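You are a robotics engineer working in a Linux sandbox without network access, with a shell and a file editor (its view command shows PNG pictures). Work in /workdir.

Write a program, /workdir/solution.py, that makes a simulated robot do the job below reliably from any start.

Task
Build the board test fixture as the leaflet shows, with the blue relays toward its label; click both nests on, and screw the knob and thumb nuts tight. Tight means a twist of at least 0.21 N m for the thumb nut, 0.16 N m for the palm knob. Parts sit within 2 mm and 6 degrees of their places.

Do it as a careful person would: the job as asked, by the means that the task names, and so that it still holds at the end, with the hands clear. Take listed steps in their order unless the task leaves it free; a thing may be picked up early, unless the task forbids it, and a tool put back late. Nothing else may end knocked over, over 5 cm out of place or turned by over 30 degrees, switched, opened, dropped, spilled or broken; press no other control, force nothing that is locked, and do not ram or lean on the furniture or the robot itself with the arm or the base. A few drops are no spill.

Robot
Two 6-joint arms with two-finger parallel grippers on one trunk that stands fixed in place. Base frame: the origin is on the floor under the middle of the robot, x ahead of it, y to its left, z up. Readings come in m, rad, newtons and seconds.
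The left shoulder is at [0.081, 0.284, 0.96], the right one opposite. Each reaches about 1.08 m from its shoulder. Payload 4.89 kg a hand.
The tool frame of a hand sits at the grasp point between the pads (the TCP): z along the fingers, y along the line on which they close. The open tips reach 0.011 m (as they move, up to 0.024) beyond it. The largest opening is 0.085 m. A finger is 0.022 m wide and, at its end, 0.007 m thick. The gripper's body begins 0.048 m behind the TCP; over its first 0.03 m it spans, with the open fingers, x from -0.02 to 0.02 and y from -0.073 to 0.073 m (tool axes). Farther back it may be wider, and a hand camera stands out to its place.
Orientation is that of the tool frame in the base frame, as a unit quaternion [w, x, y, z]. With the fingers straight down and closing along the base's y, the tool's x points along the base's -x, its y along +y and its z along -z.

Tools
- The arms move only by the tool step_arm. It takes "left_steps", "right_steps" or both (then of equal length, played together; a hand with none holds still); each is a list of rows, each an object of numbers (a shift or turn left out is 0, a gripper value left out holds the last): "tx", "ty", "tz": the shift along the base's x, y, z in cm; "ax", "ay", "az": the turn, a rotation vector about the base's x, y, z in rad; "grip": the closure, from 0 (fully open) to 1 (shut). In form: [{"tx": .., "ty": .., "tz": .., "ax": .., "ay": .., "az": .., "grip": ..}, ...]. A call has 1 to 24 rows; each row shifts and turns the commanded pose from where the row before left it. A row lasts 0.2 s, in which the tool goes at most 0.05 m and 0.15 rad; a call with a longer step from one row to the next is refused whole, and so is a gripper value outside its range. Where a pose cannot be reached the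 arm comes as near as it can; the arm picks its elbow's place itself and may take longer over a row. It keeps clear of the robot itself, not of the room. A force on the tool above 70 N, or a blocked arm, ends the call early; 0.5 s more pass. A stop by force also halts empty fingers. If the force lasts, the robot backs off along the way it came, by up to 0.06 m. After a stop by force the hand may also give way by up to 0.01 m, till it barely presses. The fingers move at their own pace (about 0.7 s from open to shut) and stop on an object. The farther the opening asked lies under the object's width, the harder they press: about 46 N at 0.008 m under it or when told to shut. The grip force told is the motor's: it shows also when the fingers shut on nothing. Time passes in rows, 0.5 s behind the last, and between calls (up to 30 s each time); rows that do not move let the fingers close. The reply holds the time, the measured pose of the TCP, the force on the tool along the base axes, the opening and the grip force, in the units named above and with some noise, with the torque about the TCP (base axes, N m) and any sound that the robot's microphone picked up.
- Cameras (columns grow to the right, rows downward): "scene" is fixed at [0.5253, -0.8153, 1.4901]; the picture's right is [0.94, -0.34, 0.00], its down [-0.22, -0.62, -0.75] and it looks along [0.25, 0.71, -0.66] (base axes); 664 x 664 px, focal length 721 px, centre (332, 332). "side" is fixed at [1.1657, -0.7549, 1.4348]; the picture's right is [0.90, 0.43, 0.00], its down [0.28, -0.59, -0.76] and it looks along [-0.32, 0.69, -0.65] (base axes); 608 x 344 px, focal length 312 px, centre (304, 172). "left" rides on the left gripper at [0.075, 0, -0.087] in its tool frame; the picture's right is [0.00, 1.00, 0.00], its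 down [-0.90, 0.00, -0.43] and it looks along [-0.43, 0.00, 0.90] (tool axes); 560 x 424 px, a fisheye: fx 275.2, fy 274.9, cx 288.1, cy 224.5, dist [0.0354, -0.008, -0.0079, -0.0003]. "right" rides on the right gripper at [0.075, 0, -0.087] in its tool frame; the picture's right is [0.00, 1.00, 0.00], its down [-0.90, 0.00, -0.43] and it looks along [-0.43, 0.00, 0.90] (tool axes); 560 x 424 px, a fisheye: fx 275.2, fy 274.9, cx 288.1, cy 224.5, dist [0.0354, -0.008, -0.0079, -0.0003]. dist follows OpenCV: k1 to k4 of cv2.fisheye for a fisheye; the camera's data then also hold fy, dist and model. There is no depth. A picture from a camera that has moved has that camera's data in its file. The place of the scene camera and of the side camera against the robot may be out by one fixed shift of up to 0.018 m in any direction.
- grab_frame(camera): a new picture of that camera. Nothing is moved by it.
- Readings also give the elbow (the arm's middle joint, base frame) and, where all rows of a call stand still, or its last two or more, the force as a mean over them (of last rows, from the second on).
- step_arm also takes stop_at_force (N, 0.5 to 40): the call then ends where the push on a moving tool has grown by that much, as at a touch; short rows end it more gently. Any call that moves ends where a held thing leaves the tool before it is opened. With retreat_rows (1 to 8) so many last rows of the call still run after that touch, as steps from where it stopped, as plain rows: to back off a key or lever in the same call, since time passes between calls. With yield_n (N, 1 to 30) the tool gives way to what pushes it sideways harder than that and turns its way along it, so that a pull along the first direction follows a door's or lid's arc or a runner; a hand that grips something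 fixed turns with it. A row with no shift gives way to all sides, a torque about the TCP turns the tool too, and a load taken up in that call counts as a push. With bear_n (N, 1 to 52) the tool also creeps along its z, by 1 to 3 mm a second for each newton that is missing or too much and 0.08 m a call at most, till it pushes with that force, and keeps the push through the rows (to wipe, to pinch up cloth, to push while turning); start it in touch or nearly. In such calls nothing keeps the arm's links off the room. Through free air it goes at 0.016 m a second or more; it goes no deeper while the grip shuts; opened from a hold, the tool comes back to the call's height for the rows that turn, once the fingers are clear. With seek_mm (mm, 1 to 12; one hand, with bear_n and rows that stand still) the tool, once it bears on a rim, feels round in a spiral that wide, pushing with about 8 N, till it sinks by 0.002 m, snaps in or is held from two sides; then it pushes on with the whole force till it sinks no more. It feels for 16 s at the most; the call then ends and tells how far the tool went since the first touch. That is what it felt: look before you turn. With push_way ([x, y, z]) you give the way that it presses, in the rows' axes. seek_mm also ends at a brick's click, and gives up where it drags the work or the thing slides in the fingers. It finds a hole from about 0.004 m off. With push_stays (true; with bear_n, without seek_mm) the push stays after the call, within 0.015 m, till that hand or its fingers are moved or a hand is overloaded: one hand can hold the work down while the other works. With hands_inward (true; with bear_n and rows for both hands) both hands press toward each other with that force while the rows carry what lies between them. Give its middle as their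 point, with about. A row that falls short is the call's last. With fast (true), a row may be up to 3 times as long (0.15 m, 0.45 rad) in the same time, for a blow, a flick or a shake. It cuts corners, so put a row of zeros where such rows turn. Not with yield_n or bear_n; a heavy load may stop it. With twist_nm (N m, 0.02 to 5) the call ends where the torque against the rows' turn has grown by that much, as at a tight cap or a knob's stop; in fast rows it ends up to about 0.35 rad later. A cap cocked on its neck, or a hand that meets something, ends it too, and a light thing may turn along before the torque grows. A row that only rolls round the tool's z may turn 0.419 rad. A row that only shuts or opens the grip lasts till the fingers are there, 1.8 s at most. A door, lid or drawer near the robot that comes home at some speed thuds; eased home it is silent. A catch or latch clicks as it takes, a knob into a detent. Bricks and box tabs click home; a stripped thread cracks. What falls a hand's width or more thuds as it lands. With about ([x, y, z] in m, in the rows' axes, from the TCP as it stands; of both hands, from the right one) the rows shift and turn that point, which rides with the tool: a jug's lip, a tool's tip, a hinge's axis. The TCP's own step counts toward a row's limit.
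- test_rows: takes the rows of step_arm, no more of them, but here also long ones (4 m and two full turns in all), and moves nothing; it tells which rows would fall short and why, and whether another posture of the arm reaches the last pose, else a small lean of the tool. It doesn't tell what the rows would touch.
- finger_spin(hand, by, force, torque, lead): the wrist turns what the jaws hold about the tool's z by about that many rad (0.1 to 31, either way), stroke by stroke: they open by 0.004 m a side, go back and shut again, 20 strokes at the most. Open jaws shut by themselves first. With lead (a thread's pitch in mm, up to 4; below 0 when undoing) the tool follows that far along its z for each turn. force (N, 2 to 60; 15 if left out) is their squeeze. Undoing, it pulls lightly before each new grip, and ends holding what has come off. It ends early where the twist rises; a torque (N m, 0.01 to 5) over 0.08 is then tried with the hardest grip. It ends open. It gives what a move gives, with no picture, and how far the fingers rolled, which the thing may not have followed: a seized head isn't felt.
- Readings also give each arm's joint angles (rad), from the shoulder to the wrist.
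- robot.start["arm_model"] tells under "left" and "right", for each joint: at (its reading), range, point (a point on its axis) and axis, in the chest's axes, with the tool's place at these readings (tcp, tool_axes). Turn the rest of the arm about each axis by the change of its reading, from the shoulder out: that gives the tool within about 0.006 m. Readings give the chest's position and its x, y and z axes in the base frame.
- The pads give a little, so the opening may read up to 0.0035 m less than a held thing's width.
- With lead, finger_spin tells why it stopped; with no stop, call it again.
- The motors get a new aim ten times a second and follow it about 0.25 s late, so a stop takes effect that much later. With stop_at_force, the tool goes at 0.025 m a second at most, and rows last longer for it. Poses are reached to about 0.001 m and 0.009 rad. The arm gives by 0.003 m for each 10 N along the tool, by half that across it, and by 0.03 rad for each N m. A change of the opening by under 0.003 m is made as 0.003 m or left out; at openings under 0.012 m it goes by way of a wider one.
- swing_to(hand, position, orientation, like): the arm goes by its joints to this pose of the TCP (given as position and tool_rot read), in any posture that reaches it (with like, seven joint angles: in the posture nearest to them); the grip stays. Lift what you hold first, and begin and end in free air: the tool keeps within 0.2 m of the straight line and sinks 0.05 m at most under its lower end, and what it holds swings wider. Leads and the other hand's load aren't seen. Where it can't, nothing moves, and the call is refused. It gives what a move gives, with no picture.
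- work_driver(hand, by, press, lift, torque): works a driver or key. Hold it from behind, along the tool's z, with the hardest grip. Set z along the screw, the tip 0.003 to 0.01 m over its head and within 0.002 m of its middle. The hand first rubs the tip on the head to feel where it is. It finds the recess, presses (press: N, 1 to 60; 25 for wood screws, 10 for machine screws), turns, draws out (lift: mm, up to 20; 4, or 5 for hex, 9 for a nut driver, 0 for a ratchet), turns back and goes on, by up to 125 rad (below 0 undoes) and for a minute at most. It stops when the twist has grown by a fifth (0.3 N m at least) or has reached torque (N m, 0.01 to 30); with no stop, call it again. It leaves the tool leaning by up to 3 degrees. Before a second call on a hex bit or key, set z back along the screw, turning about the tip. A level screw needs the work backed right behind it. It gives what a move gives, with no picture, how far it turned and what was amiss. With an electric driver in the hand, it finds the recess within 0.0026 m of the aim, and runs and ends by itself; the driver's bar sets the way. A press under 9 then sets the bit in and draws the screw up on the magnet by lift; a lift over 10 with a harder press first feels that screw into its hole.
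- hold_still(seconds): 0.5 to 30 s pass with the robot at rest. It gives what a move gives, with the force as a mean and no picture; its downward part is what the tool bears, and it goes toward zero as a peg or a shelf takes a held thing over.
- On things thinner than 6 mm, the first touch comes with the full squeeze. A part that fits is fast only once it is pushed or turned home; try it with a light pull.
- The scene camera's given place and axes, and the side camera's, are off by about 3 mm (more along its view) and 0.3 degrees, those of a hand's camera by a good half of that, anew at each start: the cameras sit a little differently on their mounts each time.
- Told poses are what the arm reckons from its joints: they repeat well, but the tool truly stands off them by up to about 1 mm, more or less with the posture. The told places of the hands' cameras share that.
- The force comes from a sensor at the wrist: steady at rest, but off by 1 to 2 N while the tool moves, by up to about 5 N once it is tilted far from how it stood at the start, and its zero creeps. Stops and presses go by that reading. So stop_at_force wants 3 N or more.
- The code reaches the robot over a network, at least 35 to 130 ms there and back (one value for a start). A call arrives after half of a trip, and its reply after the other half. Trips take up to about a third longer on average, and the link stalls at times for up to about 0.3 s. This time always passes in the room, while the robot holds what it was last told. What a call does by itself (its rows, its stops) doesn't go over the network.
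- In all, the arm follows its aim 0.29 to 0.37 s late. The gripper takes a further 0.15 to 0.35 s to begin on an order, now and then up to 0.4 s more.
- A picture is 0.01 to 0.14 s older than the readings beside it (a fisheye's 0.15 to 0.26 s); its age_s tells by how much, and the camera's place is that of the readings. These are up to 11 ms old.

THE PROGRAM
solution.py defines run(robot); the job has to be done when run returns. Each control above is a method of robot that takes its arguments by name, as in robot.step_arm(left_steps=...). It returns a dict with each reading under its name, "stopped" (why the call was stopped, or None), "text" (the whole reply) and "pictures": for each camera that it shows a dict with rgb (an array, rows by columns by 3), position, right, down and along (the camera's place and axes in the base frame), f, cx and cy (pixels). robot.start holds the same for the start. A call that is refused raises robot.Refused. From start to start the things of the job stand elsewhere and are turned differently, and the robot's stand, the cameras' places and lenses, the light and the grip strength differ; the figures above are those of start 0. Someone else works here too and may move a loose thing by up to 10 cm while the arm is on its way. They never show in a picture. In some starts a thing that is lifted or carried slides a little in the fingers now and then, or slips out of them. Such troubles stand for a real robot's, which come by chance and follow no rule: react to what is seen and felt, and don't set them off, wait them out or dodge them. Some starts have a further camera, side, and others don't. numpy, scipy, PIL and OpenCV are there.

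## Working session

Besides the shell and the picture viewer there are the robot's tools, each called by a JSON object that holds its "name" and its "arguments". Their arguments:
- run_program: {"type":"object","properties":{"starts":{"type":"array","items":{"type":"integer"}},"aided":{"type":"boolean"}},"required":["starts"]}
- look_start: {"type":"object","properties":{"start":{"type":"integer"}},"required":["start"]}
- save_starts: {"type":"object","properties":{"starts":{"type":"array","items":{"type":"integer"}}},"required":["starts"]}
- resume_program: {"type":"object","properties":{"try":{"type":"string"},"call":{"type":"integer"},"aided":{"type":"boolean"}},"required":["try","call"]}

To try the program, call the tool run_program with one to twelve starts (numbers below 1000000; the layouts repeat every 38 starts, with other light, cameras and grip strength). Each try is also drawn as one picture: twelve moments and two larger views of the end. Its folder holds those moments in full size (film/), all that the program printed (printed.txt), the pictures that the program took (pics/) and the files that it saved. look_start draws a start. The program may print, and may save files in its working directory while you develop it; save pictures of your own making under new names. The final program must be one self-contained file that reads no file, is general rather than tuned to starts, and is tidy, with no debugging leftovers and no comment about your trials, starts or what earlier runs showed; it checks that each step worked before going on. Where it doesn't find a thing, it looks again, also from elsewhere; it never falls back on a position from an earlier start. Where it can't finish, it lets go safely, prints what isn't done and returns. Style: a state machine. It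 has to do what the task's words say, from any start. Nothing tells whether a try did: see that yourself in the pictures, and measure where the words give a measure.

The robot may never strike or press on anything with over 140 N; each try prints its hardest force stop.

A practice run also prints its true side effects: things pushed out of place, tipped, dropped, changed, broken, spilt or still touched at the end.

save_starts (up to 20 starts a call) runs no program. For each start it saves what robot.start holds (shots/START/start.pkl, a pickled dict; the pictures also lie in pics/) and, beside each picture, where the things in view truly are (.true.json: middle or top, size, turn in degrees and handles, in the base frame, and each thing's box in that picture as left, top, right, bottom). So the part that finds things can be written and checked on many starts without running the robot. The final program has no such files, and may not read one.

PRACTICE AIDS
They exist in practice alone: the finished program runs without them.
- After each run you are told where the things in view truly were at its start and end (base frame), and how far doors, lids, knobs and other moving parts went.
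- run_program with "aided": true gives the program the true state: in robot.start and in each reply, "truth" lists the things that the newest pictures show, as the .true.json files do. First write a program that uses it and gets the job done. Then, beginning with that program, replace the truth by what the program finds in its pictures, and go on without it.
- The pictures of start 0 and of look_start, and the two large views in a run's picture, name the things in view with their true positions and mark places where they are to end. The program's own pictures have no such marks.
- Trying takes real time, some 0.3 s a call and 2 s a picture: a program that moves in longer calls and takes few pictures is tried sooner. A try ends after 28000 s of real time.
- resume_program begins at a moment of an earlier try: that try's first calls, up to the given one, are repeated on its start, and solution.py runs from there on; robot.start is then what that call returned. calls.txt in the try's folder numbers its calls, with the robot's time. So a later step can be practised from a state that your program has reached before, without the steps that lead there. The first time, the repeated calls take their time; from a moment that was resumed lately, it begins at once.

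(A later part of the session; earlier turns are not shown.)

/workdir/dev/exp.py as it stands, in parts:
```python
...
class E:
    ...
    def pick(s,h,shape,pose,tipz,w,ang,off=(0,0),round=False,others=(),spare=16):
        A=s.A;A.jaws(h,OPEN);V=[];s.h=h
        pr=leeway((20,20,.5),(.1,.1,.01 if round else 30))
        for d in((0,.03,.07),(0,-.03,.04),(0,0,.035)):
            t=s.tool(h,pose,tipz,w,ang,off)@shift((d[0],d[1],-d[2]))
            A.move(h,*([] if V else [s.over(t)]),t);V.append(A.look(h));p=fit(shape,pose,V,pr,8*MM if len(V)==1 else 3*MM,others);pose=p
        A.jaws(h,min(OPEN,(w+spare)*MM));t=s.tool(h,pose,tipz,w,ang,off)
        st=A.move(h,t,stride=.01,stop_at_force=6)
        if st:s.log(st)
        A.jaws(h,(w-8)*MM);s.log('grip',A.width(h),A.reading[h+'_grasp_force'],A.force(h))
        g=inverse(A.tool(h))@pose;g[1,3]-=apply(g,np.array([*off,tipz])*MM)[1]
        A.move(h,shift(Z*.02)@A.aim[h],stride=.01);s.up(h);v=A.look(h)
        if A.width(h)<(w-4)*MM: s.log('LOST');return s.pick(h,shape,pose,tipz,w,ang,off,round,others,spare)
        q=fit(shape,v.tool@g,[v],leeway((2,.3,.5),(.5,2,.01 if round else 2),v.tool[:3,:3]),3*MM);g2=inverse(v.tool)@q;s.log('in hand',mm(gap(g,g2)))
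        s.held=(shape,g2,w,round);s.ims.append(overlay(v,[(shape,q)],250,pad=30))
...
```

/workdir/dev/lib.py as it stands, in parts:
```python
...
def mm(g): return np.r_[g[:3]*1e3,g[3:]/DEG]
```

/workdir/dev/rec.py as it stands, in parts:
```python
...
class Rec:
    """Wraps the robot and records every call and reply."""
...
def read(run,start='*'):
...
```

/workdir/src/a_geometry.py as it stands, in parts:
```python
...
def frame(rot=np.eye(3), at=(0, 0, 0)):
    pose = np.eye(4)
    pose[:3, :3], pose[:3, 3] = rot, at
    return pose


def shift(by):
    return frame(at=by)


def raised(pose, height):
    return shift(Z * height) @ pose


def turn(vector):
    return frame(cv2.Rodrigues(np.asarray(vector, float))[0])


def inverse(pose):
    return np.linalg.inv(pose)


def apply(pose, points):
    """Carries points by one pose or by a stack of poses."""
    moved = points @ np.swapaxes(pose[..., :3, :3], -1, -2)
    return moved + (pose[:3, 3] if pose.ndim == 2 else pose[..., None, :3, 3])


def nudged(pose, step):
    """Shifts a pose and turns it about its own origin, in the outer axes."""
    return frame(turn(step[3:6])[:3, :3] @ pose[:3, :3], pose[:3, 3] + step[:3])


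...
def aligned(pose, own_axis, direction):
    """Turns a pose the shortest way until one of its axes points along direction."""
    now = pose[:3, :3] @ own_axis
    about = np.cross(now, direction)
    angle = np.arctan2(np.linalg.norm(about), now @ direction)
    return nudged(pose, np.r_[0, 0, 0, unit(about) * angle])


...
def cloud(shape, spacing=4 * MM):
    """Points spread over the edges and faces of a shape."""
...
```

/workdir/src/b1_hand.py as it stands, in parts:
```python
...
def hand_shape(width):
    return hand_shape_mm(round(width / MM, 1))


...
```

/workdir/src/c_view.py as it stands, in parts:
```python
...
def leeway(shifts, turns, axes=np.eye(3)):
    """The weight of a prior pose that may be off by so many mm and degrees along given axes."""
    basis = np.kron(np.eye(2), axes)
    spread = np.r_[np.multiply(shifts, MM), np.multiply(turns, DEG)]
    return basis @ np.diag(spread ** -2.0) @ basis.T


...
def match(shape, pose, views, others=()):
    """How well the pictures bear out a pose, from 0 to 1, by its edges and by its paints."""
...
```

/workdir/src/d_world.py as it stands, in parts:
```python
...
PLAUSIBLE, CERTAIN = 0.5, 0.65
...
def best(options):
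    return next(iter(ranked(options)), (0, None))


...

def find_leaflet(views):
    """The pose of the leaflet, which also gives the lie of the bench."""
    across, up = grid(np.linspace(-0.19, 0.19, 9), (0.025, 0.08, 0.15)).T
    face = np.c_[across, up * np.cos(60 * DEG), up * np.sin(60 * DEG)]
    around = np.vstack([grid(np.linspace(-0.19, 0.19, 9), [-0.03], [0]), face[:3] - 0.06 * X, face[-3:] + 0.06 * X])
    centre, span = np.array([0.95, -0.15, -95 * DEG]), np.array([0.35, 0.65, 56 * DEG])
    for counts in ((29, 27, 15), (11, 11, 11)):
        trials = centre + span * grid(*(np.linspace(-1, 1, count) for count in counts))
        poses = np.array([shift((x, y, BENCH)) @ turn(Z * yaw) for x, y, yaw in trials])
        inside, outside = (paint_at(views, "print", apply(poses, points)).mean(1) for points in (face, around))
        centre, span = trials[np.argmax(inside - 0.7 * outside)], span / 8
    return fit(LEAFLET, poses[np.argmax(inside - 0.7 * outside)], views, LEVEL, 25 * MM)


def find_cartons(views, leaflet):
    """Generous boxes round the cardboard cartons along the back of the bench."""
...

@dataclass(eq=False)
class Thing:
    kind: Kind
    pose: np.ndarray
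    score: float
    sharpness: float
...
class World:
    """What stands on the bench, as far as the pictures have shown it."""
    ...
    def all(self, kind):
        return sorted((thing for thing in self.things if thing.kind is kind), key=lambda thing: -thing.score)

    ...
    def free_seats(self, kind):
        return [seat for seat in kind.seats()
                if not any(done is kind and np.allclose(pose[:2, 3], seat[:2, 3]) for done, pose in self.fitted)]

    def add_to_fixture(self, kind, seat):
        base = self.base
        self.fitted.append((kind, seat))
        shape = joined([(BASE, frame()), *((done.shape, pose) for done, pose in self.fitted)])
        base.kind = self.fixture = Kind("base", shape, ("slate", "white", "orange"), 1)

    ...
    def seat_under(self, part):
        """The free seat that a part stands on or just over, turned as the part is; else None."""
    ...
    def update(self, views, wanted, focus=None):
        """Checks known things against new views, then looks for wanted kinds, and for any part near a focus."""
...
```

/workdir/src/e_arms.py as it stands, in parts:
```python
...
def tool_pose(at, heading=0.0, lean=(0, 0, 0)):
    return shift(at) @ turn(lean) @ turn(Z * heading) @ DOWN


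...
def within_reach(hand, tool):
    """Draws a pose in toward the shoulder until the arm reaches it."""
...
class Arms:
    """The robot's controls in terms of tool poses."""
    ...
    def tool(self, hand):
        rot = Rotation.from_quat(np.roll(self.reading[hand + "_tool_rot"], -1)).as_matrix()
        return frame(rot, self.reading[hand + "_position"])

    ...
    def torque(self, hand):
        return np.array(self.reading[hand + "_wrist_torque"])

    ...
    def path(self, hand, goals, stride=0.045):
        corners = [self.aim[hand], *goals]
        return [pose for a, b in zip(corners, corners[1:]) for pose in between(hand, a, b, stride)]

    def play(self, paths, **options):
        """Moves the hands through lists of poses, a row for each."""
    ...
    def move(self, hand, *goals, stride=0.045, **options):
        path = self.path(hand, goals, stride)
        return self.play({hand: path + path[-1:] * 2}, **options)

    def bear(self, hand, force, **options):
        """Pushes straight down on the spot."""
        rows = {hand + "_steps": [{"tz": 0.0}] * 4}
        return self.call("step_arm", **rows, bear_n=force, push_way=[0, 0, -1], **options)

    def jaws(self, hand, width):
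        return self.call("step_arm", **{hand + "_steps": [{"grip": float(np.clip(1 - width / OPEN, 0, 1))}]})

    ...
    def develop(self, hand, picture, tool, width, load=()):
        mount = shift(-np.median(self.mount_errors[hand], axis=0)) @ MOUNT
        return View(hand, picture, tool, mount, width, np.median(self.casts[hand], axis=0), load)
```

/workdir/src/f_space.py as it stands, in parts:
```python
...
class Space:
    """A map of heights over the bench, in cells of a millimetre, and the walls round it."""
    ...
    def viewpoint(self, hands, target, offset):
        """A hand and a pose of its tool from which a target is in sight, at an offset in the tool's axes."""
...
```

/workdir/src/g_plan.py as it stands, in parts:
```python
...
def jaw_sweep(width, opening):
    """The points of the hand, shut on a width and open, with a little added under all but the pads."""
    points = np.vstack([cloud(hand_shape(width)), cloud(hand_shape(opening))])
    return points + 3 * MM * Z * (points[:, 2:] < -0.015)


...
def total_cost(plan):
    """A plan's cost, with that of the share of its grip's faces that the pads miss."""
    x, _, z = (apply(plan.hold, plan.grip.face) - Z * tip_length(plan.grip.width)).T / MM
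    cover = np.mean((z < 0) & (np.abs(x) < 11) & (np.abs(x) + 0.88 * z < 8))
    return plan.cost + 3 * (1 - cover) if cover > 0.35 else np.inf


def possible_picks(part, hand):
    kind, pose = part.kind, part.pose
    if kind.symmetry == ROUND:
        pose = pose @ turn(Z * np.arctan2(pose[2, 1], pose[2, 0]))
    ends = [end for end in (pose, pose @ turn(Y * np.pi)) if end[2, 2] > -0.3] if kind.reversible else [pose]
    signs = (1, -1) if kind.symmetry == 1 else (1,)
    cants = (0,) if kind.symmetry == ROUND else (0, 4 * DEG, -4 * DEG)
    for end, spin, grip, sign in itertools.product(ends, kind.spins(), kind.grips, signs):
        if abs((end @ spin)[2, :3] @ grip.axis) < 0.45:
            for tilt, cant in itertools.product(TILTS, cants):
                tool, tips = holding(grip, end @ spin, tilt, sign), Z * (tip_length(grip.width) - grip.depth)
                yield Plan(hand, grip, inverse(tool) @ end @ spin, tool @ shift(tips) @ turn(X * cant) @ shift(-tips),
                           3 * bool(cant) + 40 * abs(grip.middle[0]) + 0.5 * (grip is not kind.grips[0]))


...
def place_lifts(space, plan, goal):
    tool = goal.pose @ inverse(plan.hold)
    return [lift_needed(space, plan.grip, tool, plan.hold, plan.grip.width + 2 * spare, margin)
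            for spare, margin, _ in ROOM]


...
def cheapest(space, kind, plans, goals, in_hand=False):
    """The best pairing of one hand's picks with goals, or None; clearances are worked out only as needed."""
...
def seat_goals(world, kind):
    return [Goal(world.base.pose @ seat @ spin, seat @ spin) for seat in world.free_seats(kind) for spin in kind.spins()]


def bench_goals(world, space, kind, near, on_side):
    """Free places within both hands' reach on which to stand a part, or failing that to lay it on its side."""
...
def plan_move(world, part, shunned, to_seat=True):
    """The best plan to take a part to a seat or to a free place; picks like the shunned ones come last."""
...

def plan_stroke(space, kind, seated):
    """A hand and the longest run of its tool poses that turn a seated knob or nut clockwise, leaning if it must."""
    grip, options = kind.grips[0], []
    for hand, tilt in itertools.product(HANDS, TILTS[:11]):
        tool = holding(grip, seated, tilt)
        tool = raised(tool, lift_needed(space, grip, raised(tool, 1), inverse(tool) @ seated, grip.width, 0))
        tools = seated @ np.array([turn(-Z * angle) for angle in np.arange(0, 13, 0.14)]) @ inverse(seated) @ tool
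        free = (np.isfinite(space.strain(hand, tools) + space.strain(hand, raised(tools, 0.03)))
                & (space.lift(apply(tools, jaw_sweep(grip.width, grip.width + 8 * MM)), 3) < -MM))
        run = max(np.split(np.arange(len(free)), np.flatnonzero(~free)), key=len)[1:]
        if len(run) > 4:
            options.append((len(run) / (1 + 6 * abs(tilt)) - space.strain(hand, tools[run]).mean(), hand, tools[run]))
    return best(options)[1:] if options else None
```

```bash
cd /workdir && python3 - <<'E'
s=open('src/g_plan.py').read()
s=s.replace("(0, 4 * DEG, -4 * DEG)","np.arange(-12, 13, 4) * DEG").replace("3 * bool(cant) + 40","45 * abs(cant) + 40")
open('src/g_plan.py','w').write(s)
E
cat > src/h_job.py <<'E'


# ---------------------------------------------------------------- the job

# Where the hands first look for the leaflet: x, y and heading of the left hand, then of the right.
LOOKOUTS = (((0.5, 0.28, 0), (0.55, -0.5, -0.3)), ((0.66, 0.17, -0.3), (0.7, -0.2, 0)),
            ((0.6, 0.25, 0.4), (0.62, -0.38, -0.7)), ((0.5, 0.1, 0), (0.45, -0.3, -0.2)))
CLOSE_UPS = ((0.025, 0.04, 0.085), (0.025, -0.04, 0.085))
MOST_SETBACKS = 14
THREAD_PITCH = 1.25 * MM
SNUG, TWIST_RESERVE = 0.12, 0.15


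class Setback(Exception):
    """A step did not work as planned."""


class Job:
    """A state machine: each state does one step, checks it, and returns the next state."""

    def __init__(self, robot):
        self.arms, self.world = Arms(robot), World()
        self.hand = self.kind = self.part = self.plan = None
        self.holding = self.finished = False
        self.views, self.shunned, self.unsearched, self.setbacks = [], [], [], 0

    def run(self):
        state = self.find_bench
        while state:
            try:
                state = state()
            except (Setback, self.arms.robot.Refused) as trouble:
                print(f"{state.__name__}: {trouble}")
                self.setbacks += 1
                state = self.recover if self.setbacks < MOST_SETBACKS + 3 else None
        missing = [kind.name for kind in STEPS for _ in self.world.free_seats(kind)]
        print("The fixture is built." if self.finished else "Not done: " + ", ".join([*missing, "tightening the nuts"]))

    # ------------------------------------------------------------ states: finding

    def find_bench(self):
        for lookout in LOOKOUTS:
            self.arms.play({hand: self.arms.path(hand, [tool_pose((x, y, 1.06), heading) @ turn(-0.4 * Y)] * 3)
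                            for hand, (x, y, heading) in zip(HANDS, lookout)})
            self.views += [self.arms.look(hand) for hand in HANDS]
            if len(self.views) > 2:
                self.world.leaflet = find_leaflet(self.views)
                if match(LEAFLET, self.world.leaflet, self.views) > 0.38:
                    return self.survey
        return None

    def survey(self):
        world = self.world
        for spot in self.bench_spots(5, 2):
            self.views += self.peek(spot, (0.02, 0, 0.21))
        views = [self.arms.develop(view.hand, view.picture, view.tool, view.width) for view in self.views]
        world.leaflet = fit(LEAFLET, world.leaflet, views, LEVEL, 15 * MM)
        world.scenery = [(LEAFLET, world.leaflet), *find_cartons(views, world.leaflet)]
        world.update(views, KINDS.values())
        return self.choose

    def choose(self):
        kind = next((kind for kind in STEPS if self.world.free_seats(kind)), None)
        if kind is not self.kind:
            self.kind, self.part, self.shunned, self.unsearched, self.setbacks = kind, None, [], [], 0
        if self.setbacks >= MOST_SETBACKS:
            return self.withdraw
        if not self.world.base or kind and not self.world.all(kind):
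            return self.search
        if not kind:
            return self.tighten
        self.part = max(self.world.all(kind), key=lambda part: min(part.score, CERTAIN) - 0.1 * self.failures(part))
        return self.study

    def search(self):
        """Looks round where the missing thing last was, then over all the bench, then again from lower down."""
        if not self.unsearched:
            last = self.part.middle if self.part else self.bench_spots(1, 1)[0]
            wide = sorted(self.bench_spots(5, 2), key=lambda spot: np.linalg.norm(spot - last))
            self.unsearched = [*((last, (0.03, side, 0.16)) for side in (0.07, -0.07)), (last, (0.1, 0, 0.14)),
                               *((spot, (0.05, 0.03, 0.19)) for spot in wide),
                               *((spot, (0.03, 0, 0.11)) for spot in self.bench_spots(9, 4))]
        views = []
        while self.unsearched:
            views = views[-2:] + self.peek(*self.unsearched.pop(0))
            self.world.update(views, [self.kind] * (not self.holding))
            if self.world.base and (self.holding or not self.kind or self.world.all(self.kind)):
                return self.carry if self.holding else self.choose
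        self.setbacks += MOST_SETBACKS // 2
        raise Setback("nothing found")

    def study(self):
        """Looks closely at the chosen part and its neighbours, and plans how to move it."""
        world, spot = self.world, self.part.middle
        draft = plan_move(world, self.part, self.shunned)
        world.things.remove(self.part)
        part = self.inspect(spot, [draft.hand] if draft else HANDS)
        if not part:
            self.setbacks += 0.5
            return self.choose
        self.part, seat = part, world.seat_under(part)
        if seat is not None:
            return self.fasten(seat)
        self.plan = plan_move(world, part, self.shunned) or plan_move(world, part, self.shunned, to_seat=False)
        return self.grasp if self.plan else self.make_room

    def make_room(self):
        """Takes the nearest part out of the way of one that cannot be gripped."""
        hemmed = self.part
        self.shunned.append(shift(hemmed.middle))
        for other in sorted(self.world.things, key=lambda thing: np.linalg.norm(thing.middle - hemmed.middle)):
            if other is not hemmed and other.kind.grips and np.linalg.norm(other.middle - hemmed.middle) < 0.07:
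                self.part, self.plan = other, plan_move(self.world, other, self.shunned, to_seat=False)
                if self.plan and self.failures(hemmed) > 1:
                    return self.grasp
        raise Setback(f"no way to grip the {hemmed.kind.name}")

    # ------------------------------------------------------------ states: moving a part

    def grasp(self):
        plan, part, arms = self.plan, self.part, self.arms
        shape, others = part.kind.shape, self.world.bodies(part)
        self.shunned.append(plan.pick)
        arms.jaws(plan.hand, plan.opening)
        self.travel(plan.hand, raised(plan.pick, 0.035))
        views, own = [*self.views, self.look()], part.pose[:3, :3]
        spin = 0.01 if part.kind.symmetry == ROUND else 3
        pose = fit(shape, part.pose, views, leeway((2, 2, 1), (0.3, 0.3, spin), own), 3 * MM, others)
        pose = fit(shape, pose, views[-1:], leeway((0.4, 0.4, 0.05), (0.01, 0.01, 0.01)), 2 * MM, others)
        if match(shape, pose, views[-1:], others) < 0.4 * part.score:
            raise Setback(f"the {part.kind.name} has moved")
        pick = pose @ inverse(part.pose) @ plan.pick
        self.go(raised(pick, 0.03), pick, stride=0.01, stop_at_force=6)
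        self.expect_at(pick, 2.5 * MM)
        arms.jaws(plan.hand, plan.grip.width - 10 * MM)
        if abs(arms.width(plan.hand) - plan.grip.width) > 3.5 * MM:
            raise Setback(f"the fingers missed the {part.kind.name}")
        plan.hold = shift((inverse(arms.tool(plan.hand)) @ pick)[:3, 3] * (1, 0, 1)) @ plan.hold
        self.world.things.remove(part)
        self.holding = True
        if self.go(raised(arms.aim[plan.hand], 0.03), stride=0.01, stop_at_force=12):
            self.holding = False
            raise Setback(f"the {part.kind.name} is stuck")
        return self.carry if plan.goal.seat is not None else self.set_down

    def carry(self):
        """Brings the part beside its seat, to see the fixture as it now stands, and then over it."""
        world, kind = self.world, self.kind
        if not world.base:
            return self.search
        if not self.aim_at(seat_goals(world, kind)):
            return self.set_down
        hover = self.over_goal((kind.lead_in + 15) * MM)
        inward = np.sign(hover[:3, 1] @ (ARM_AXIS[self.hand] - hover[:3, 3])) or 1
        self.cross(self.hand, hover @ shift(Y * inward * (0.7 * kind.shape.radius + 0.015)))
        self.views = [self.look()]
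        if not self.track_base(self.views, 7 * MM):
            return self.search
        self.travel(self.hand, self.over_goal((kind.lead_in + 5) * MM))
        self.views.append(self.look())
        return self.insert if self.track_base(self.views, 2.5 * MM) else self.search

    def insert(self):
        kind = self.kind
        self.go(self.over_goal((kind.lead_in + 2) * MM))
        for _ in range(3):
            if not self.lower(self.height_over_goal() - kind.rest * MM, 5 if kind.twist else 8):
                raise Setback(f"the {kind.name} met no seat")
            fingers_down = min(place_lifts(Space(self.world), self.plan, self.plan.goal))
            if self.height_over_goal() < max(kind.rest * MM, fingers_down) + 2.2 * MM:
                return self.push_home if kind.clicks else self.release
            self.arms.bear(self.hand, 14, seek_mm=3.5)
            self.expect_held()
        raise Setback(f"the {kind.name} does not go in")

    def push_home(self):
        for force in (18, 28, 36):
            if not self.has_clicked():
                self.arms.bear(self.hand, force)
        return self.release

    def release(self):
        self.let_go()
        return self.fasten(self.plan.goal.seat)

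    def set_down(self):
        """Stands the held part on a free place of the bench."""
        part, near = self.part, self.plan.goal.pose[:3, 3]
        self.cross(self.hand, self.arms.aim[self.hand])
        self.look()
        if not self.aim_at(bench_goals(self.world, Space(self.world), part.kind, near, on_side=True)):
            raise Setback(f"no place for the {part.kind.name}")
        self.travel(self.hand, self.over_goal(10 * MM))
        self.lower(10 * MM, 4)
        self.let_go()
        part.pose = self.plan.goal.pose
        self.world.things.append(part)
        self.setbacks += 0.5
        return self.choose

    # ------------------------------------------------------------ states: fastening

    def fasten(self, seat):
        """Chooses the state that follows once a part stands on a seat."""
        self.seat = seat
        if self.kind.clicks and not self.has_clicked():
            return self.press_on
        return self.screw if self.kind.twist else self.check

    def press_on(self):
        """Presses a nest's rim down with the finger tips until it clicks."""
        part = replace(self.part, pose=self.world.base.pose @ self.seat)
        plan = plan_move(self.world, part, [])
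        if not plan:
            raise Setback("no way to press on the nest")
        self.arms.jaws(plan.hand, plan.grip.width - 11 * MM)
        self.travel(plan.hand, raised(plan.pick, 0.025))
        self.lower(0.015, 8)
        for force in (25, 40, 52):
            self.arms.bear(self.hand, force)
            if self.has_clicked():
                self.rise()
                return self.check
        raise Setback("the nest does not click")

    def screw(self):
        """Runs a knob or nut down until it is snug, so that both nuts bear before either is tightened."""
        self.turn_until(self.kind, self.seat, SNUG if len(self.kind.places) > 1 else self.kind.twist + TWIST_RESERVE)
        return self.check

    def check(self):
        """Looks whether the part sits in its place."""
        world, kind, view = self.world, self.kind, self.look()
        place = world.base.pose @ self.seat
        seen = fit(kind.shape, place, [view], leeway((0.5, 0.5, 3), (1, 1, 5)), 3 * MM, world.bodies(self.part))
        world.things = [thing for thing in world.things if thing is not self.part]
        self.part.pose = place
        if match(kind.shape, seen, [view], world.bodies()) < PLAUSIBLE or np.linalg.norm(gap(place, seen)[:3]) > 1.6 * MM:
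            found = self.inspect(self.part.middle, [self.hand])
            in_place = match(kind.shape, world.base.pose @ self.seat, self.views, world.bodies(found))
            if in_place < 0.3 or found and found.score > in_place + 0.1 and world.seat_under(found) is None:
                raise Setback(f"the {kind.name} is not in its place")
            world.things = [thing for thing in world.things if thing is not found]
        world.add_to_fixture(kind, self.seat)
        self.part, self.unsearched = None, []
        return self.choose

    def tighten(self):
        """Tightens the nuts by turns until neither gives any more, and tries the knob again."""
        threaded = [(kind, seat) for kind, seat in self.world.fitted if kind.twist]
        for _ in range(4):
            turned = [self.turn_until(kind, seat, kind.twist + TWIST_RESERVE) for kind, seat in threaded]
            if max(turned) < 0.4:
                self.finished = True
                return self.withdraw
        raise Setback("the nuts do not stay tight")

    # ------------------------------------------------------------ states: troubles and the end

    def recover(self):
        """Backs the hand off upward, with the part if it still has it."""
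        if self.hand and not self.holding and self.arms.reading[self.hand + "_grasp_force"] > 5:
            self.arms.jaws(self.hand, self.arms.width(self.hand) + 8 * MM)
        if self.hand:
            self.cross(self.hand, raised(self.arms.aim[self.hand], 0.02))
        if not self.holding:
            return self.choose
        return self.carry if int(self.setbacks) % 3 and self.part.kind is self.kind else self.set_down

    def withdraw(self):
        self.cross(self.hand, PARKED[self.hand])
        return None

    # ------------------------------------------------------------ moves

    def go(self, *goals, **options):
        stopped = self.arms.move(self.hand, *goals, **options)
        self.expect_held()
        return stopped

    def expect_held(self):
        """Notices a lost part and notes where to look for it."""
        slipped = "left the tool" in (self.arms.reading["stopped"] or "")
        if self.holding and (slipped or self.arms.width(self.hand) < self.plan.grip.width - 5 * MM):
            self.holding, self.unsearched = False, []
            self.part.pose = shift([*self.arms.tool(self.hand)[:2, 3], BENCH])
            self.shunned.pop()
            raise Setback(f"the {self.part.kind.name} slipped out")

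    def expect_at(self, tool, tolerance=6 * MM):
        off = gap(tool, self.arms.tool(self.hand))
        if np.linalg.norm(off[:3]) > tolerance or np.linalg.norm(off[3:]) > 3 * DEG:
            raise Setback(f"the {self.hand} hand was held up")

    def cross(self, hand, goal):
        """Takes a hand over everything to above a pose, with the other hand out of its way."""
        if hand != self.hand and goal is not PARKED[hand]:
            self.cross(OTHER[hand], PARKED[OTHER[hand]])
        self.hand = hand
        bodies = [(hand_shape(round(self.arms.width(hand), 2)), frame()), *self.load()]
        outline = np.vstack([apply(pose, cloud(shape, 0.02)) for shape, pose in bodies])
        route = Space(self.world).route(hand, self.arms.aim[hand], goal, outline)
        for leg in route[:1], route[1:]:
            if np.abs(gap(self.arms.aim[hand], leg[-1])).max() > 2 * MM:
                self.go(*leg)
                self.expect_at(leg[-1])

    def travel(self, hand, goal):
        self.cross(hand, goal)
        if np.abs(gap(self.arms.aim[hand], goal)[:3]).max() > MM:
            self.go(goal, stride=0.02, stop_at_force=8)
            self.expect_at(goal)

    def lower(self, distance, force):
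        """Goes straight down, a little farther than needed, and tells whether the tool met something."""
        return self.go(raised(self.arms.aim[self.hand], -distance - 9 * MM), stride=3 * MM, stop_at_force=force)

    def rise(self):
        self.go(within_reach(self.hand, raised(self.arms.aim[self.hand], 0.03)), stride=0.01)

    def let_go(self):
        self.arms.jaws(self.hand, self.plan.release)
        self.holding = False
        self.rise()

    def aim_at(self, goals):
        """Chooses among goals for the part as it now lies in the hand."""
        plan = cheapest(Space(self.world), self.part.kind, [replace(self.plan, cost=0)], goals, in_hand=True)
        self.plan = plan or self.plan
        return plan

    def over_goal(self, height):
        goal = self.plan.goal
        if goal.seat is not None:
            goal.pose = self.world.base.pose @ goal.seat
        return raised(goal.pose, height) @ inverse(self.plan.hold)

    def height_over_goal(self):
        return self.arms.tool(self.hand)[2, 3] - self.over_goal(0)[2, 3]

    def has_clicked(self):
        return self.arms.clicks > sum(kind.clicks for kind, _ in self.world.fitted)

    def turn_until(self, kind, seat, twist):
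        """Turns a knob or nut stroke by stroke until it bears a twist; tells how far it went."""
        arms, width = self.arms, kind.grips[0].width
        base = self.world.base.pose
        hand, stroke = plan_stroke(self.world, kind, seat)
        arms.jaws(hand, width + 9 * MM)
        self.travel(hand, raised(stroke[0], 0.03))
        if not self.track_base([self.look()], 3 * MM):
            raise Setback("the fixture has moved")
        stroke, turned = self.world.base.pose @ inverse(base) @ stroke, 0
        self.go(raised(stroke[0], 0.025), stroke[0], stride=0.01, stop_at_force=6)
        while turned < 2 * np.pi * 11:
            self.expect_at(stroke[0], 2.5 * MM)
            idle = arms.torque(hand)[2]
            arms.jaws(hand, width - 10 * MM)
            if abs(arms.width(hand) - width) > 3.5 * MM:
                raise Setback(f"the fingers missed the {kind.name}")
            angle, tight = self.twist_along(stroke, idle, twist, gently=not turned)
            turned += angle
            arms.jaws(hand, width + 9 * MM)
            if tight:
                self.rise()
                return turned
            arms.play({hand: list(stroke[::-1])})
        raise Setback(f"the {kind.name} does not tighten")

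    def twist_along(self, stroke, idle, twist, gently):
        """One stroke, in small steps wherever the thread resists; tells the angle and whether it got tight."""
        arms, hand, fine = self.arms, self.hand, [stroke[0]]
        for a, b in zip(stroke, stroke[1:]):
            fine += [nudged(a, gap(a, b) * share) for share in (0.25, 0.5, 0.75, 1)]
        at, patience = 0, 3 * gently
        while at < len(fine) - 1:
            if patience:
                at += 1
                arms.play({hand: [fine[at]] * 3})
                felt = arms.torque(hand)[2] - idle
                if felt >= twist:
                    return at * STROKE_STEP / 4, True
                patience = 4 if felt > 0.07 else patience - 1
            elif arms.play({hand: fine[at::4] + fine[-1:]}, twist_nm=0.1):
                reached = np.argmin([np.linalg.norm(gap(arms.tool(hand), pose)) for pose in fine])
                at, patience = min(reached, len(fine) - 2), 5
            else:
                at = len(fine) - 1
        return at * STROKE_STEP / 4, False

    # ------------------------------------------------------------ looks

    def load(self):
        return [(self.part.kind.shape, self.plan.hold)] if self.holding else []

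    def look(self):
        """Takes a picture, and sees in it how a held part lies in the fingers."""
        view = self.arms.look(self.hand, self.load())
        if self.holding:
            self.plan.hold = seen_in_hand(self.part.kind, self.plan.hold, view, self.world.bodies())
        return view

    def peek(self, target, offset, hands=HANDS):
        """A list with the view of a target, or an empty one if no hand gets a view of it."""
        found = Space(self.world).viewpoint([self.hand] if self.holding else hands, target, offset)
        if not found:
            return []
        if not self.holding and self.arms.width(found[0]) < OPEN - MM:
            self.cross(found[0], self.arms.aim[found[0]])
            self.arms.jaws(found[0], OPEN)
        self.cross(*found)
        return [self.look()]

    def inspect(self, spot, hands):
        """Takes close-ups of a spot and returns the part of the current kind that is there, if any."""
        self.views = [view for offset in CLOSE_UPS for view in self.peek(spot, offset, hands)]
        self.world.update(self.views, [self.kind], spot)
        near = [part for part in self.world.all(self.kind) if np.linalg.norm(part.middle - spot) < 0.025]
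        return min(near, key=lambda part: np.linalg.norm(part.middle - spot), default=None)

    def track_base(self, views, search):
        """Refits the fixture; forgets it if it is no longer there."""
        base = self.world.base
        shape, others = base.kind.shape, self.world.bodies(base)
        base.pose = fit(shape, aligned(base.pose, Z, Z), views, leeway((5, 5, 1), (0.2, 0.2, 2)), search, others)
        if match(shape, base.pose, views, others) < 0.4:
            self.world.things.remove(base)
        return self.world.base

    def bench_spots(self, columns, rows):
        """Points that cover the bench, in a zigzag from left to right."""
        across, back = (np.arange(columns) + 0.5) / columns * 1.1 - 0.55, (np.arange(rows) + 0.5) / rows * 0.48 - 0.46
        return [apply(self.world.leaflet, np.array([x, y, 0])) for k, x in enumerate(across) for y in back[::(-1) ** k]]

    def failures(self, part):
        return sum(np.linalg.norm((pick[:3, 3] - part.middle)[:2]) < 0.015 for pick in self.shunned)


def run(robot):
    Job(robot).run()
E
python3 - <<'E'
s=open('/workdir/src/d_world.py').read()
s=s.replace('''def find_leaflet(''','''def seen_in_hand(kind, hold, view, others):
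    """The pose of a held part in the tool's axes: near the expected one, unless it has plainly slid."""
    shape, axes, options = kind.shape, view.tool[:3, :3], []
    for bonus, slide, tilt, search in ((0.07, (1.5, 0.2, 0.5), 1.5, 2.5), (0, (4, 0.2, 4), 10, 7)):
        pose = fit(shape, view.tool @ hold, [view], leeway(slide, (0.3, tilt, 0.5), axes), search * MM, others)
        options.append((match(shape, pose, [view], others) + bonus, inverse(view.tool) @ pose))
    return best(options)[1]


def find_leaflet(''')
open('/workdir/src/d_world.py','w').write(s)
s=open('/workdir/src/g_plan.py').read()
s=s.replace('''def plan_stroke(space, kind, seated):''','''def plan_stroke(world, kind, seat):''').replace('''    grip, options = kind.grips[0], []
''','''    grip, seated, space, options = kind.grips[0], world.base.pose @ seat, Space(world), []
''').replace("np.arange(0, 13, 0.14)","np.arange(0, 13, STROKE_STEP)").replace("\n\n\n@dataclass(eq=False)\nclass Goal","\nSTROKE_STEP = 0.14\n\n\n@dataclass(eq=False)\nclass Goal")
s=s.replace("jaw_sweep(grip.width, grip.width + 8 * MM)), 3)","cloud(hand_shape(grip.width + 9 * MM))), 2)")
s=s.replace("    return best(options)[1:] if options else None\n","    if not options:\n        raise Setback(f\"no way to turn the {kind.name}\")\n    return best(options)[1:]\n")
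open('/workdir/src/g_plan.py','w').write(s)
E
cat > dev/harness.py <<'E'
"""Logs states; used by dev solution.py and for offline replay."""
import lib,time,traceback
from lib import *
from rec import Rec,read
def lean(t): return np.arccos(np.clip(-t[2,2],-1,1))/DEG
def short(p): return f"{p.hand[0]} c{total_cost(p):.1f} lean{lean(p.pick):.0f}/{lean(p.goal.pose@inverse(p.hold)):.0f} g{(p.opening-p.grip.width)*500:.0f}/{(p.release-p.grip.width)*500:.0f}{' RELAY' if p.goal.seat is None else ''}" if p else 'NONE'
def r1(v): return np.round(v,1).tolist()
STATES='find_bench survey choose search study make_room grasp carry insert push_home release set_down press_on screw check tighten recover withdraw'.split()
def make(R,out):
    J=Job(R);t0=time.process_time()
    def log(*a): print(f'[{R.n}]',*a,file=out,flush=True)
    J.log=log
    def wrap(name):
        f=getattr(J,name)
        def g():
            J.state=name
            try: n=f()
            except Setback as e: log(name,'SETBACK',e,(J.arms.reading['stopped'] or '')[:90]);raise
            x=''
            if name=='survey': x=[(t.kind.name.split()[-1],round(float(t.score),2)) for t in J.world.things if t.score<CERTAIN],len(J.world.things),J.world.leaflet[:2,3]
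            if name=='study': x=f'{J.kind.name} {r1(J.part.middle*1e3)} up{J.part.pose[2,2]:.2f} s{J.part.score:.2f} {short(J.plan) if n.__name__=="grasp" else ""} cpu{time.process_time()-t0:.0f} t{J.arms.reading["time"]:.0f}'
            if name in('insert','push_home'): x=f'h{J.height_over_goal()*1e3:.1f} clicks{J.arms.clicks}'
            if x or name in('search','recover','set_down','press_on','make_room','withdraw'): log(name,'>',n and n.__name__,x)
            return n
        g.__name__=name;setattr(J,name,g)
    for s in STATES:
        if hasattr(J,s): wrap(s)
    def after(obj,name,fn):
        f=getattr(obj,name)
        def g(*a,**k):
            b=J.world.base and J.world.base.pose
            r=f(*a,**k);fn(r,b,*a,**k);return r
        setattr(obj,name,g)
    after(J,'track_base',lambda r,b,*a:log('  base',r and r1(mm(gap(b,r.pose))),match.last))
    after(J.arms,'bear',lambda r,b,h,f,**k:log('  SEEK' if k else '  bear',f,J.plan and r1(mm(gap(J.over_goal(0),J.arms.tool(h)))),J.arms.reading.get('heard')))
    after(J,'lower',lambda r,b,*a:log('  lower',bool(r),J.plan and r1(mm(gap(J.over_goal(0),J.arms.tool(J.hand))))))
    after(J,'inspect',lambda r,b,*a:J.state=='check' and log('  RECHECK',r and (round(r.score,2),r1(mm(gap(J.world.base.pose@J.seat,r.pose))))))
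    after(J,'turn_until',lambda r,b,k,s,t:log('  turned',k.name,round(r,2),t))
    if not hasattr(lib,'_sih'): lib._sih=lib.seen_in_hand
    lib.seen_in_hand=lib._sih
    after(lib,'seen_in_hand',lambda r,b,k,h,v,o:log('  hold',r1(mm(gap(h,r))),round(match(k.shape,v.tool@r,[v],o),2)))
    return J
def run(robot):
    J=make(Rec(robot),open('log.txt','w'));J.run()
class End(BaseException): pass
class Replay:
    class Refused(Exception): pass
    def __init__(s,run,start,upto): s.L=read(run,start);s.start=s.L[0][2];s.n=0;s.upto=min(upto,len(s.L)-1)
    def __getattr__(s,name):
        def call(**k):
            if s.n>=s.upto: raise End
            s.n+=1
            if s.L[s.n][0]!=name: print('diverged at',s.n);raise End
            return s.L[s.n][2]
        return call
def replay(run,start,upto,out=None):
    J=make(Replay(run,start,upto),out or open('/dev/null','w'))
    try: J.run()
    except End: pass
    return J
E
cat > solution.py <<'E'
import sys;sys.path.insert(0,'/workdir/dev')
from harness import run
E
python3 dev/pl.py 16:63
```

```text
Traceback (most recent call last):
  File "/workdir/dev/pl.py", line 22, in <module>
    if k.twist: r=plan_stroke(Space(W),k,W.base.pose@seat);o+=f' stroke {r and (r[0][0],len(r[1]),round(lean(r[1][0])))}'
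                  ~~~~~~~~~~~^^^^^^^^^^^^^^^^^^^^^^^^^^^^^
  File "/workdir/src/g_plan.py", line 176, in plan_stroke
    grip, seated, space, options = kind.grips[0], world.base.pose @ seat, Space(world), []
                                                  ^^^^^^^^^^
AttributeError: 'Space' object has no attribute 'base'
```

{"name": "run_program", "arguments": {"starts": [44,46]}}

```text
start 44: the program ran to its end; ended at 614 s after 320 calls; force stops 0; side effects: none; picture: runs/017_start44/film.png
truly, at the start (base frame, m): fixture base middle [0.81, -0.101, 0.791], turned -89.0 degrees; relay board middle [0.504, -0.216, 0.748], turned 162.0 degrees; brass pillar middle [0.588, 0.36, 0.76], turned 140.0 degrees; brass pillar middle [0.807, 0.243, 0.76], turned -167.0 degrees; brass pillar middle [0.822, 0.288, 0.76], turned 70.0 degrees; brass pillar middle [0.581, 0.071, 0.76], turned 174.0 degrees; probe plate middle [0.719, -0.355, 0.764], turned -99.0 degrees; press plate middle [0.63, -0.341, 0.769], turned -99.0 degrees; probe block middle [0.629, 0.425, 0.749], turned -47.0 degrees; spring sleeve middle [0.787, 0.081, 0.755], turned 106.0 degrees; presser pin middle [0.611, 0.104, 0.756], turned 29.0 degrees; probe block middle [0.553, 0.407, 0.749], turned 62.0 degrees; spring sleeve middle [0.637, -0.101, 0.755], turned 13.0 degrees; presser pin middle [0.598, -0.143, 0.756], turned 146.0 degrees; board nest middle [0.569, 0.274, 0.745], turned 86.0 degrees; thumb nut middle [0.519, -0.03, 0.747], turned 170.0 degrees
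truly, at the end (base frame, m): 
carry: the probe block slipped out
grasp: the fingers missed the probe block
make_room: no way to grip the probe block
grasp: the fingers missed the probe block
make_room: no way to grip the probe block
make_room: no way to grip the probe block
make_room: no way to grip the probe block
make_room: no way to grip the probe block
make_room: no way to grip the probe block
make_room: no way to grip the probe block
make_room: no way to grip the probe block
make_room: no way to grip the probe block
grasp: the fingers missed the probe block
make_room: no way to grip the probe block
Not done: probe block, nest, nest, sleeve, sleeve, press plate, presser pin, presser pin, palm knob, thumb nut, thumb nut, tightening the nuts

start 46: the program ran to its end; ended at 628 s after 316 calls; force stops 0; side effects: none; picture: runs/017_start46/film.png
truly, at the start (base frame, m): fixture base middle [0.643, 0.039, 0.791], turned 33.0 degrees; relay board middle [0.581, -0.11, 0.748], turned 172.0 degrees; brass pillar middle [0.874, 0.086, 0.76], turned 120.0 degrees; brass pillar middle [0.864, 0.304, 0.76], turned -59.0 degrees; brass pillar middle [0.845, 0.08, 0.76], turned -9.0 degrees; brass pillar middle [0.767, 0.455, 0.76], turned 55.0 degrees; probe plate middle [0.841, -0.237, 0.764], turned -62.0 degrees; press plate middle [0.762, -0.279, 0.769], turned -62.0 degrees; probe block middle [0.549, 0.329, 0.749], turned 75.0 degrees; spring sleeve middle [0.631, 0.247, 0.755], turned 135.0 degrees; presser pin middle [0.845, 0.022, 0.756], turned 20.0 degrees; probe block middle [0.792, -0.043, 0.749], turned -15.0 degrees; spring sleeve middle [0.623, 0.396, 0.755], turned -29.0 degrees; presser pin middle [0.888, 0.423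, 0.756], turned 94.0 degrees; board nest middle [0.681, 0.495, 0.745], turned 84.0 degrees; thumb nut middle [0.549, -0.238, 0.747], turned 13.0 degrees
truly, at the end (base frame, m): fixture base middle [0.643, 0.039, 0.791], turned 33.0 degrees; relay board middle [0.643, 0.039, 0.768], turned 33.0 degrees; brass pillar middle [0.874, 0.086, 0.76], turned 120.0 degrees; brass pillar middle [0.677, 0.083, 0.77], turned -73.0 degrees; brass pillar middle [0.609, -0.005, 0.77], turned -13.0 degrees; brass pillar middle [0.697, 0.051, 0.77], turned 31.0 degrees; probe plate middle [0.841, -0.237, 0.764], turned -62.0 degrees; press plate middle [0.762, -0.279, 0.769], turned -62.0 degrees; probe block middle [0.549, 0.329, 0.749], turned 75.0 degrees; spring sleeve middle [0.631, 0.247, 0.755], turned 135.0 degrees; presser pin middle [0.845, 0.022, 0.756], turned 20.0 degrees; probe block middle [0.792, -0.043, 0.749], turned -15.0 degrees; spring sleeve middle [0.623, 0.396, 0.755], turned -29.0 degrees; presser pin middle [0.888, 0.423, 0.756], turned 94.0 degrees; board nest middle [0.681, 0.495, 0.745], turned 84.0 degrees; thumb nut middle [0.549, -0.238, 0.747], turned 13.0 degrees
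search: nothing found
Not done: pillar, probe plate, probe block, probe block, nest, nest, sleeve, sleeve, press plate, presser pin, presser pin, palm knob, thumb nut, thumb nut, tightening the nuts
```

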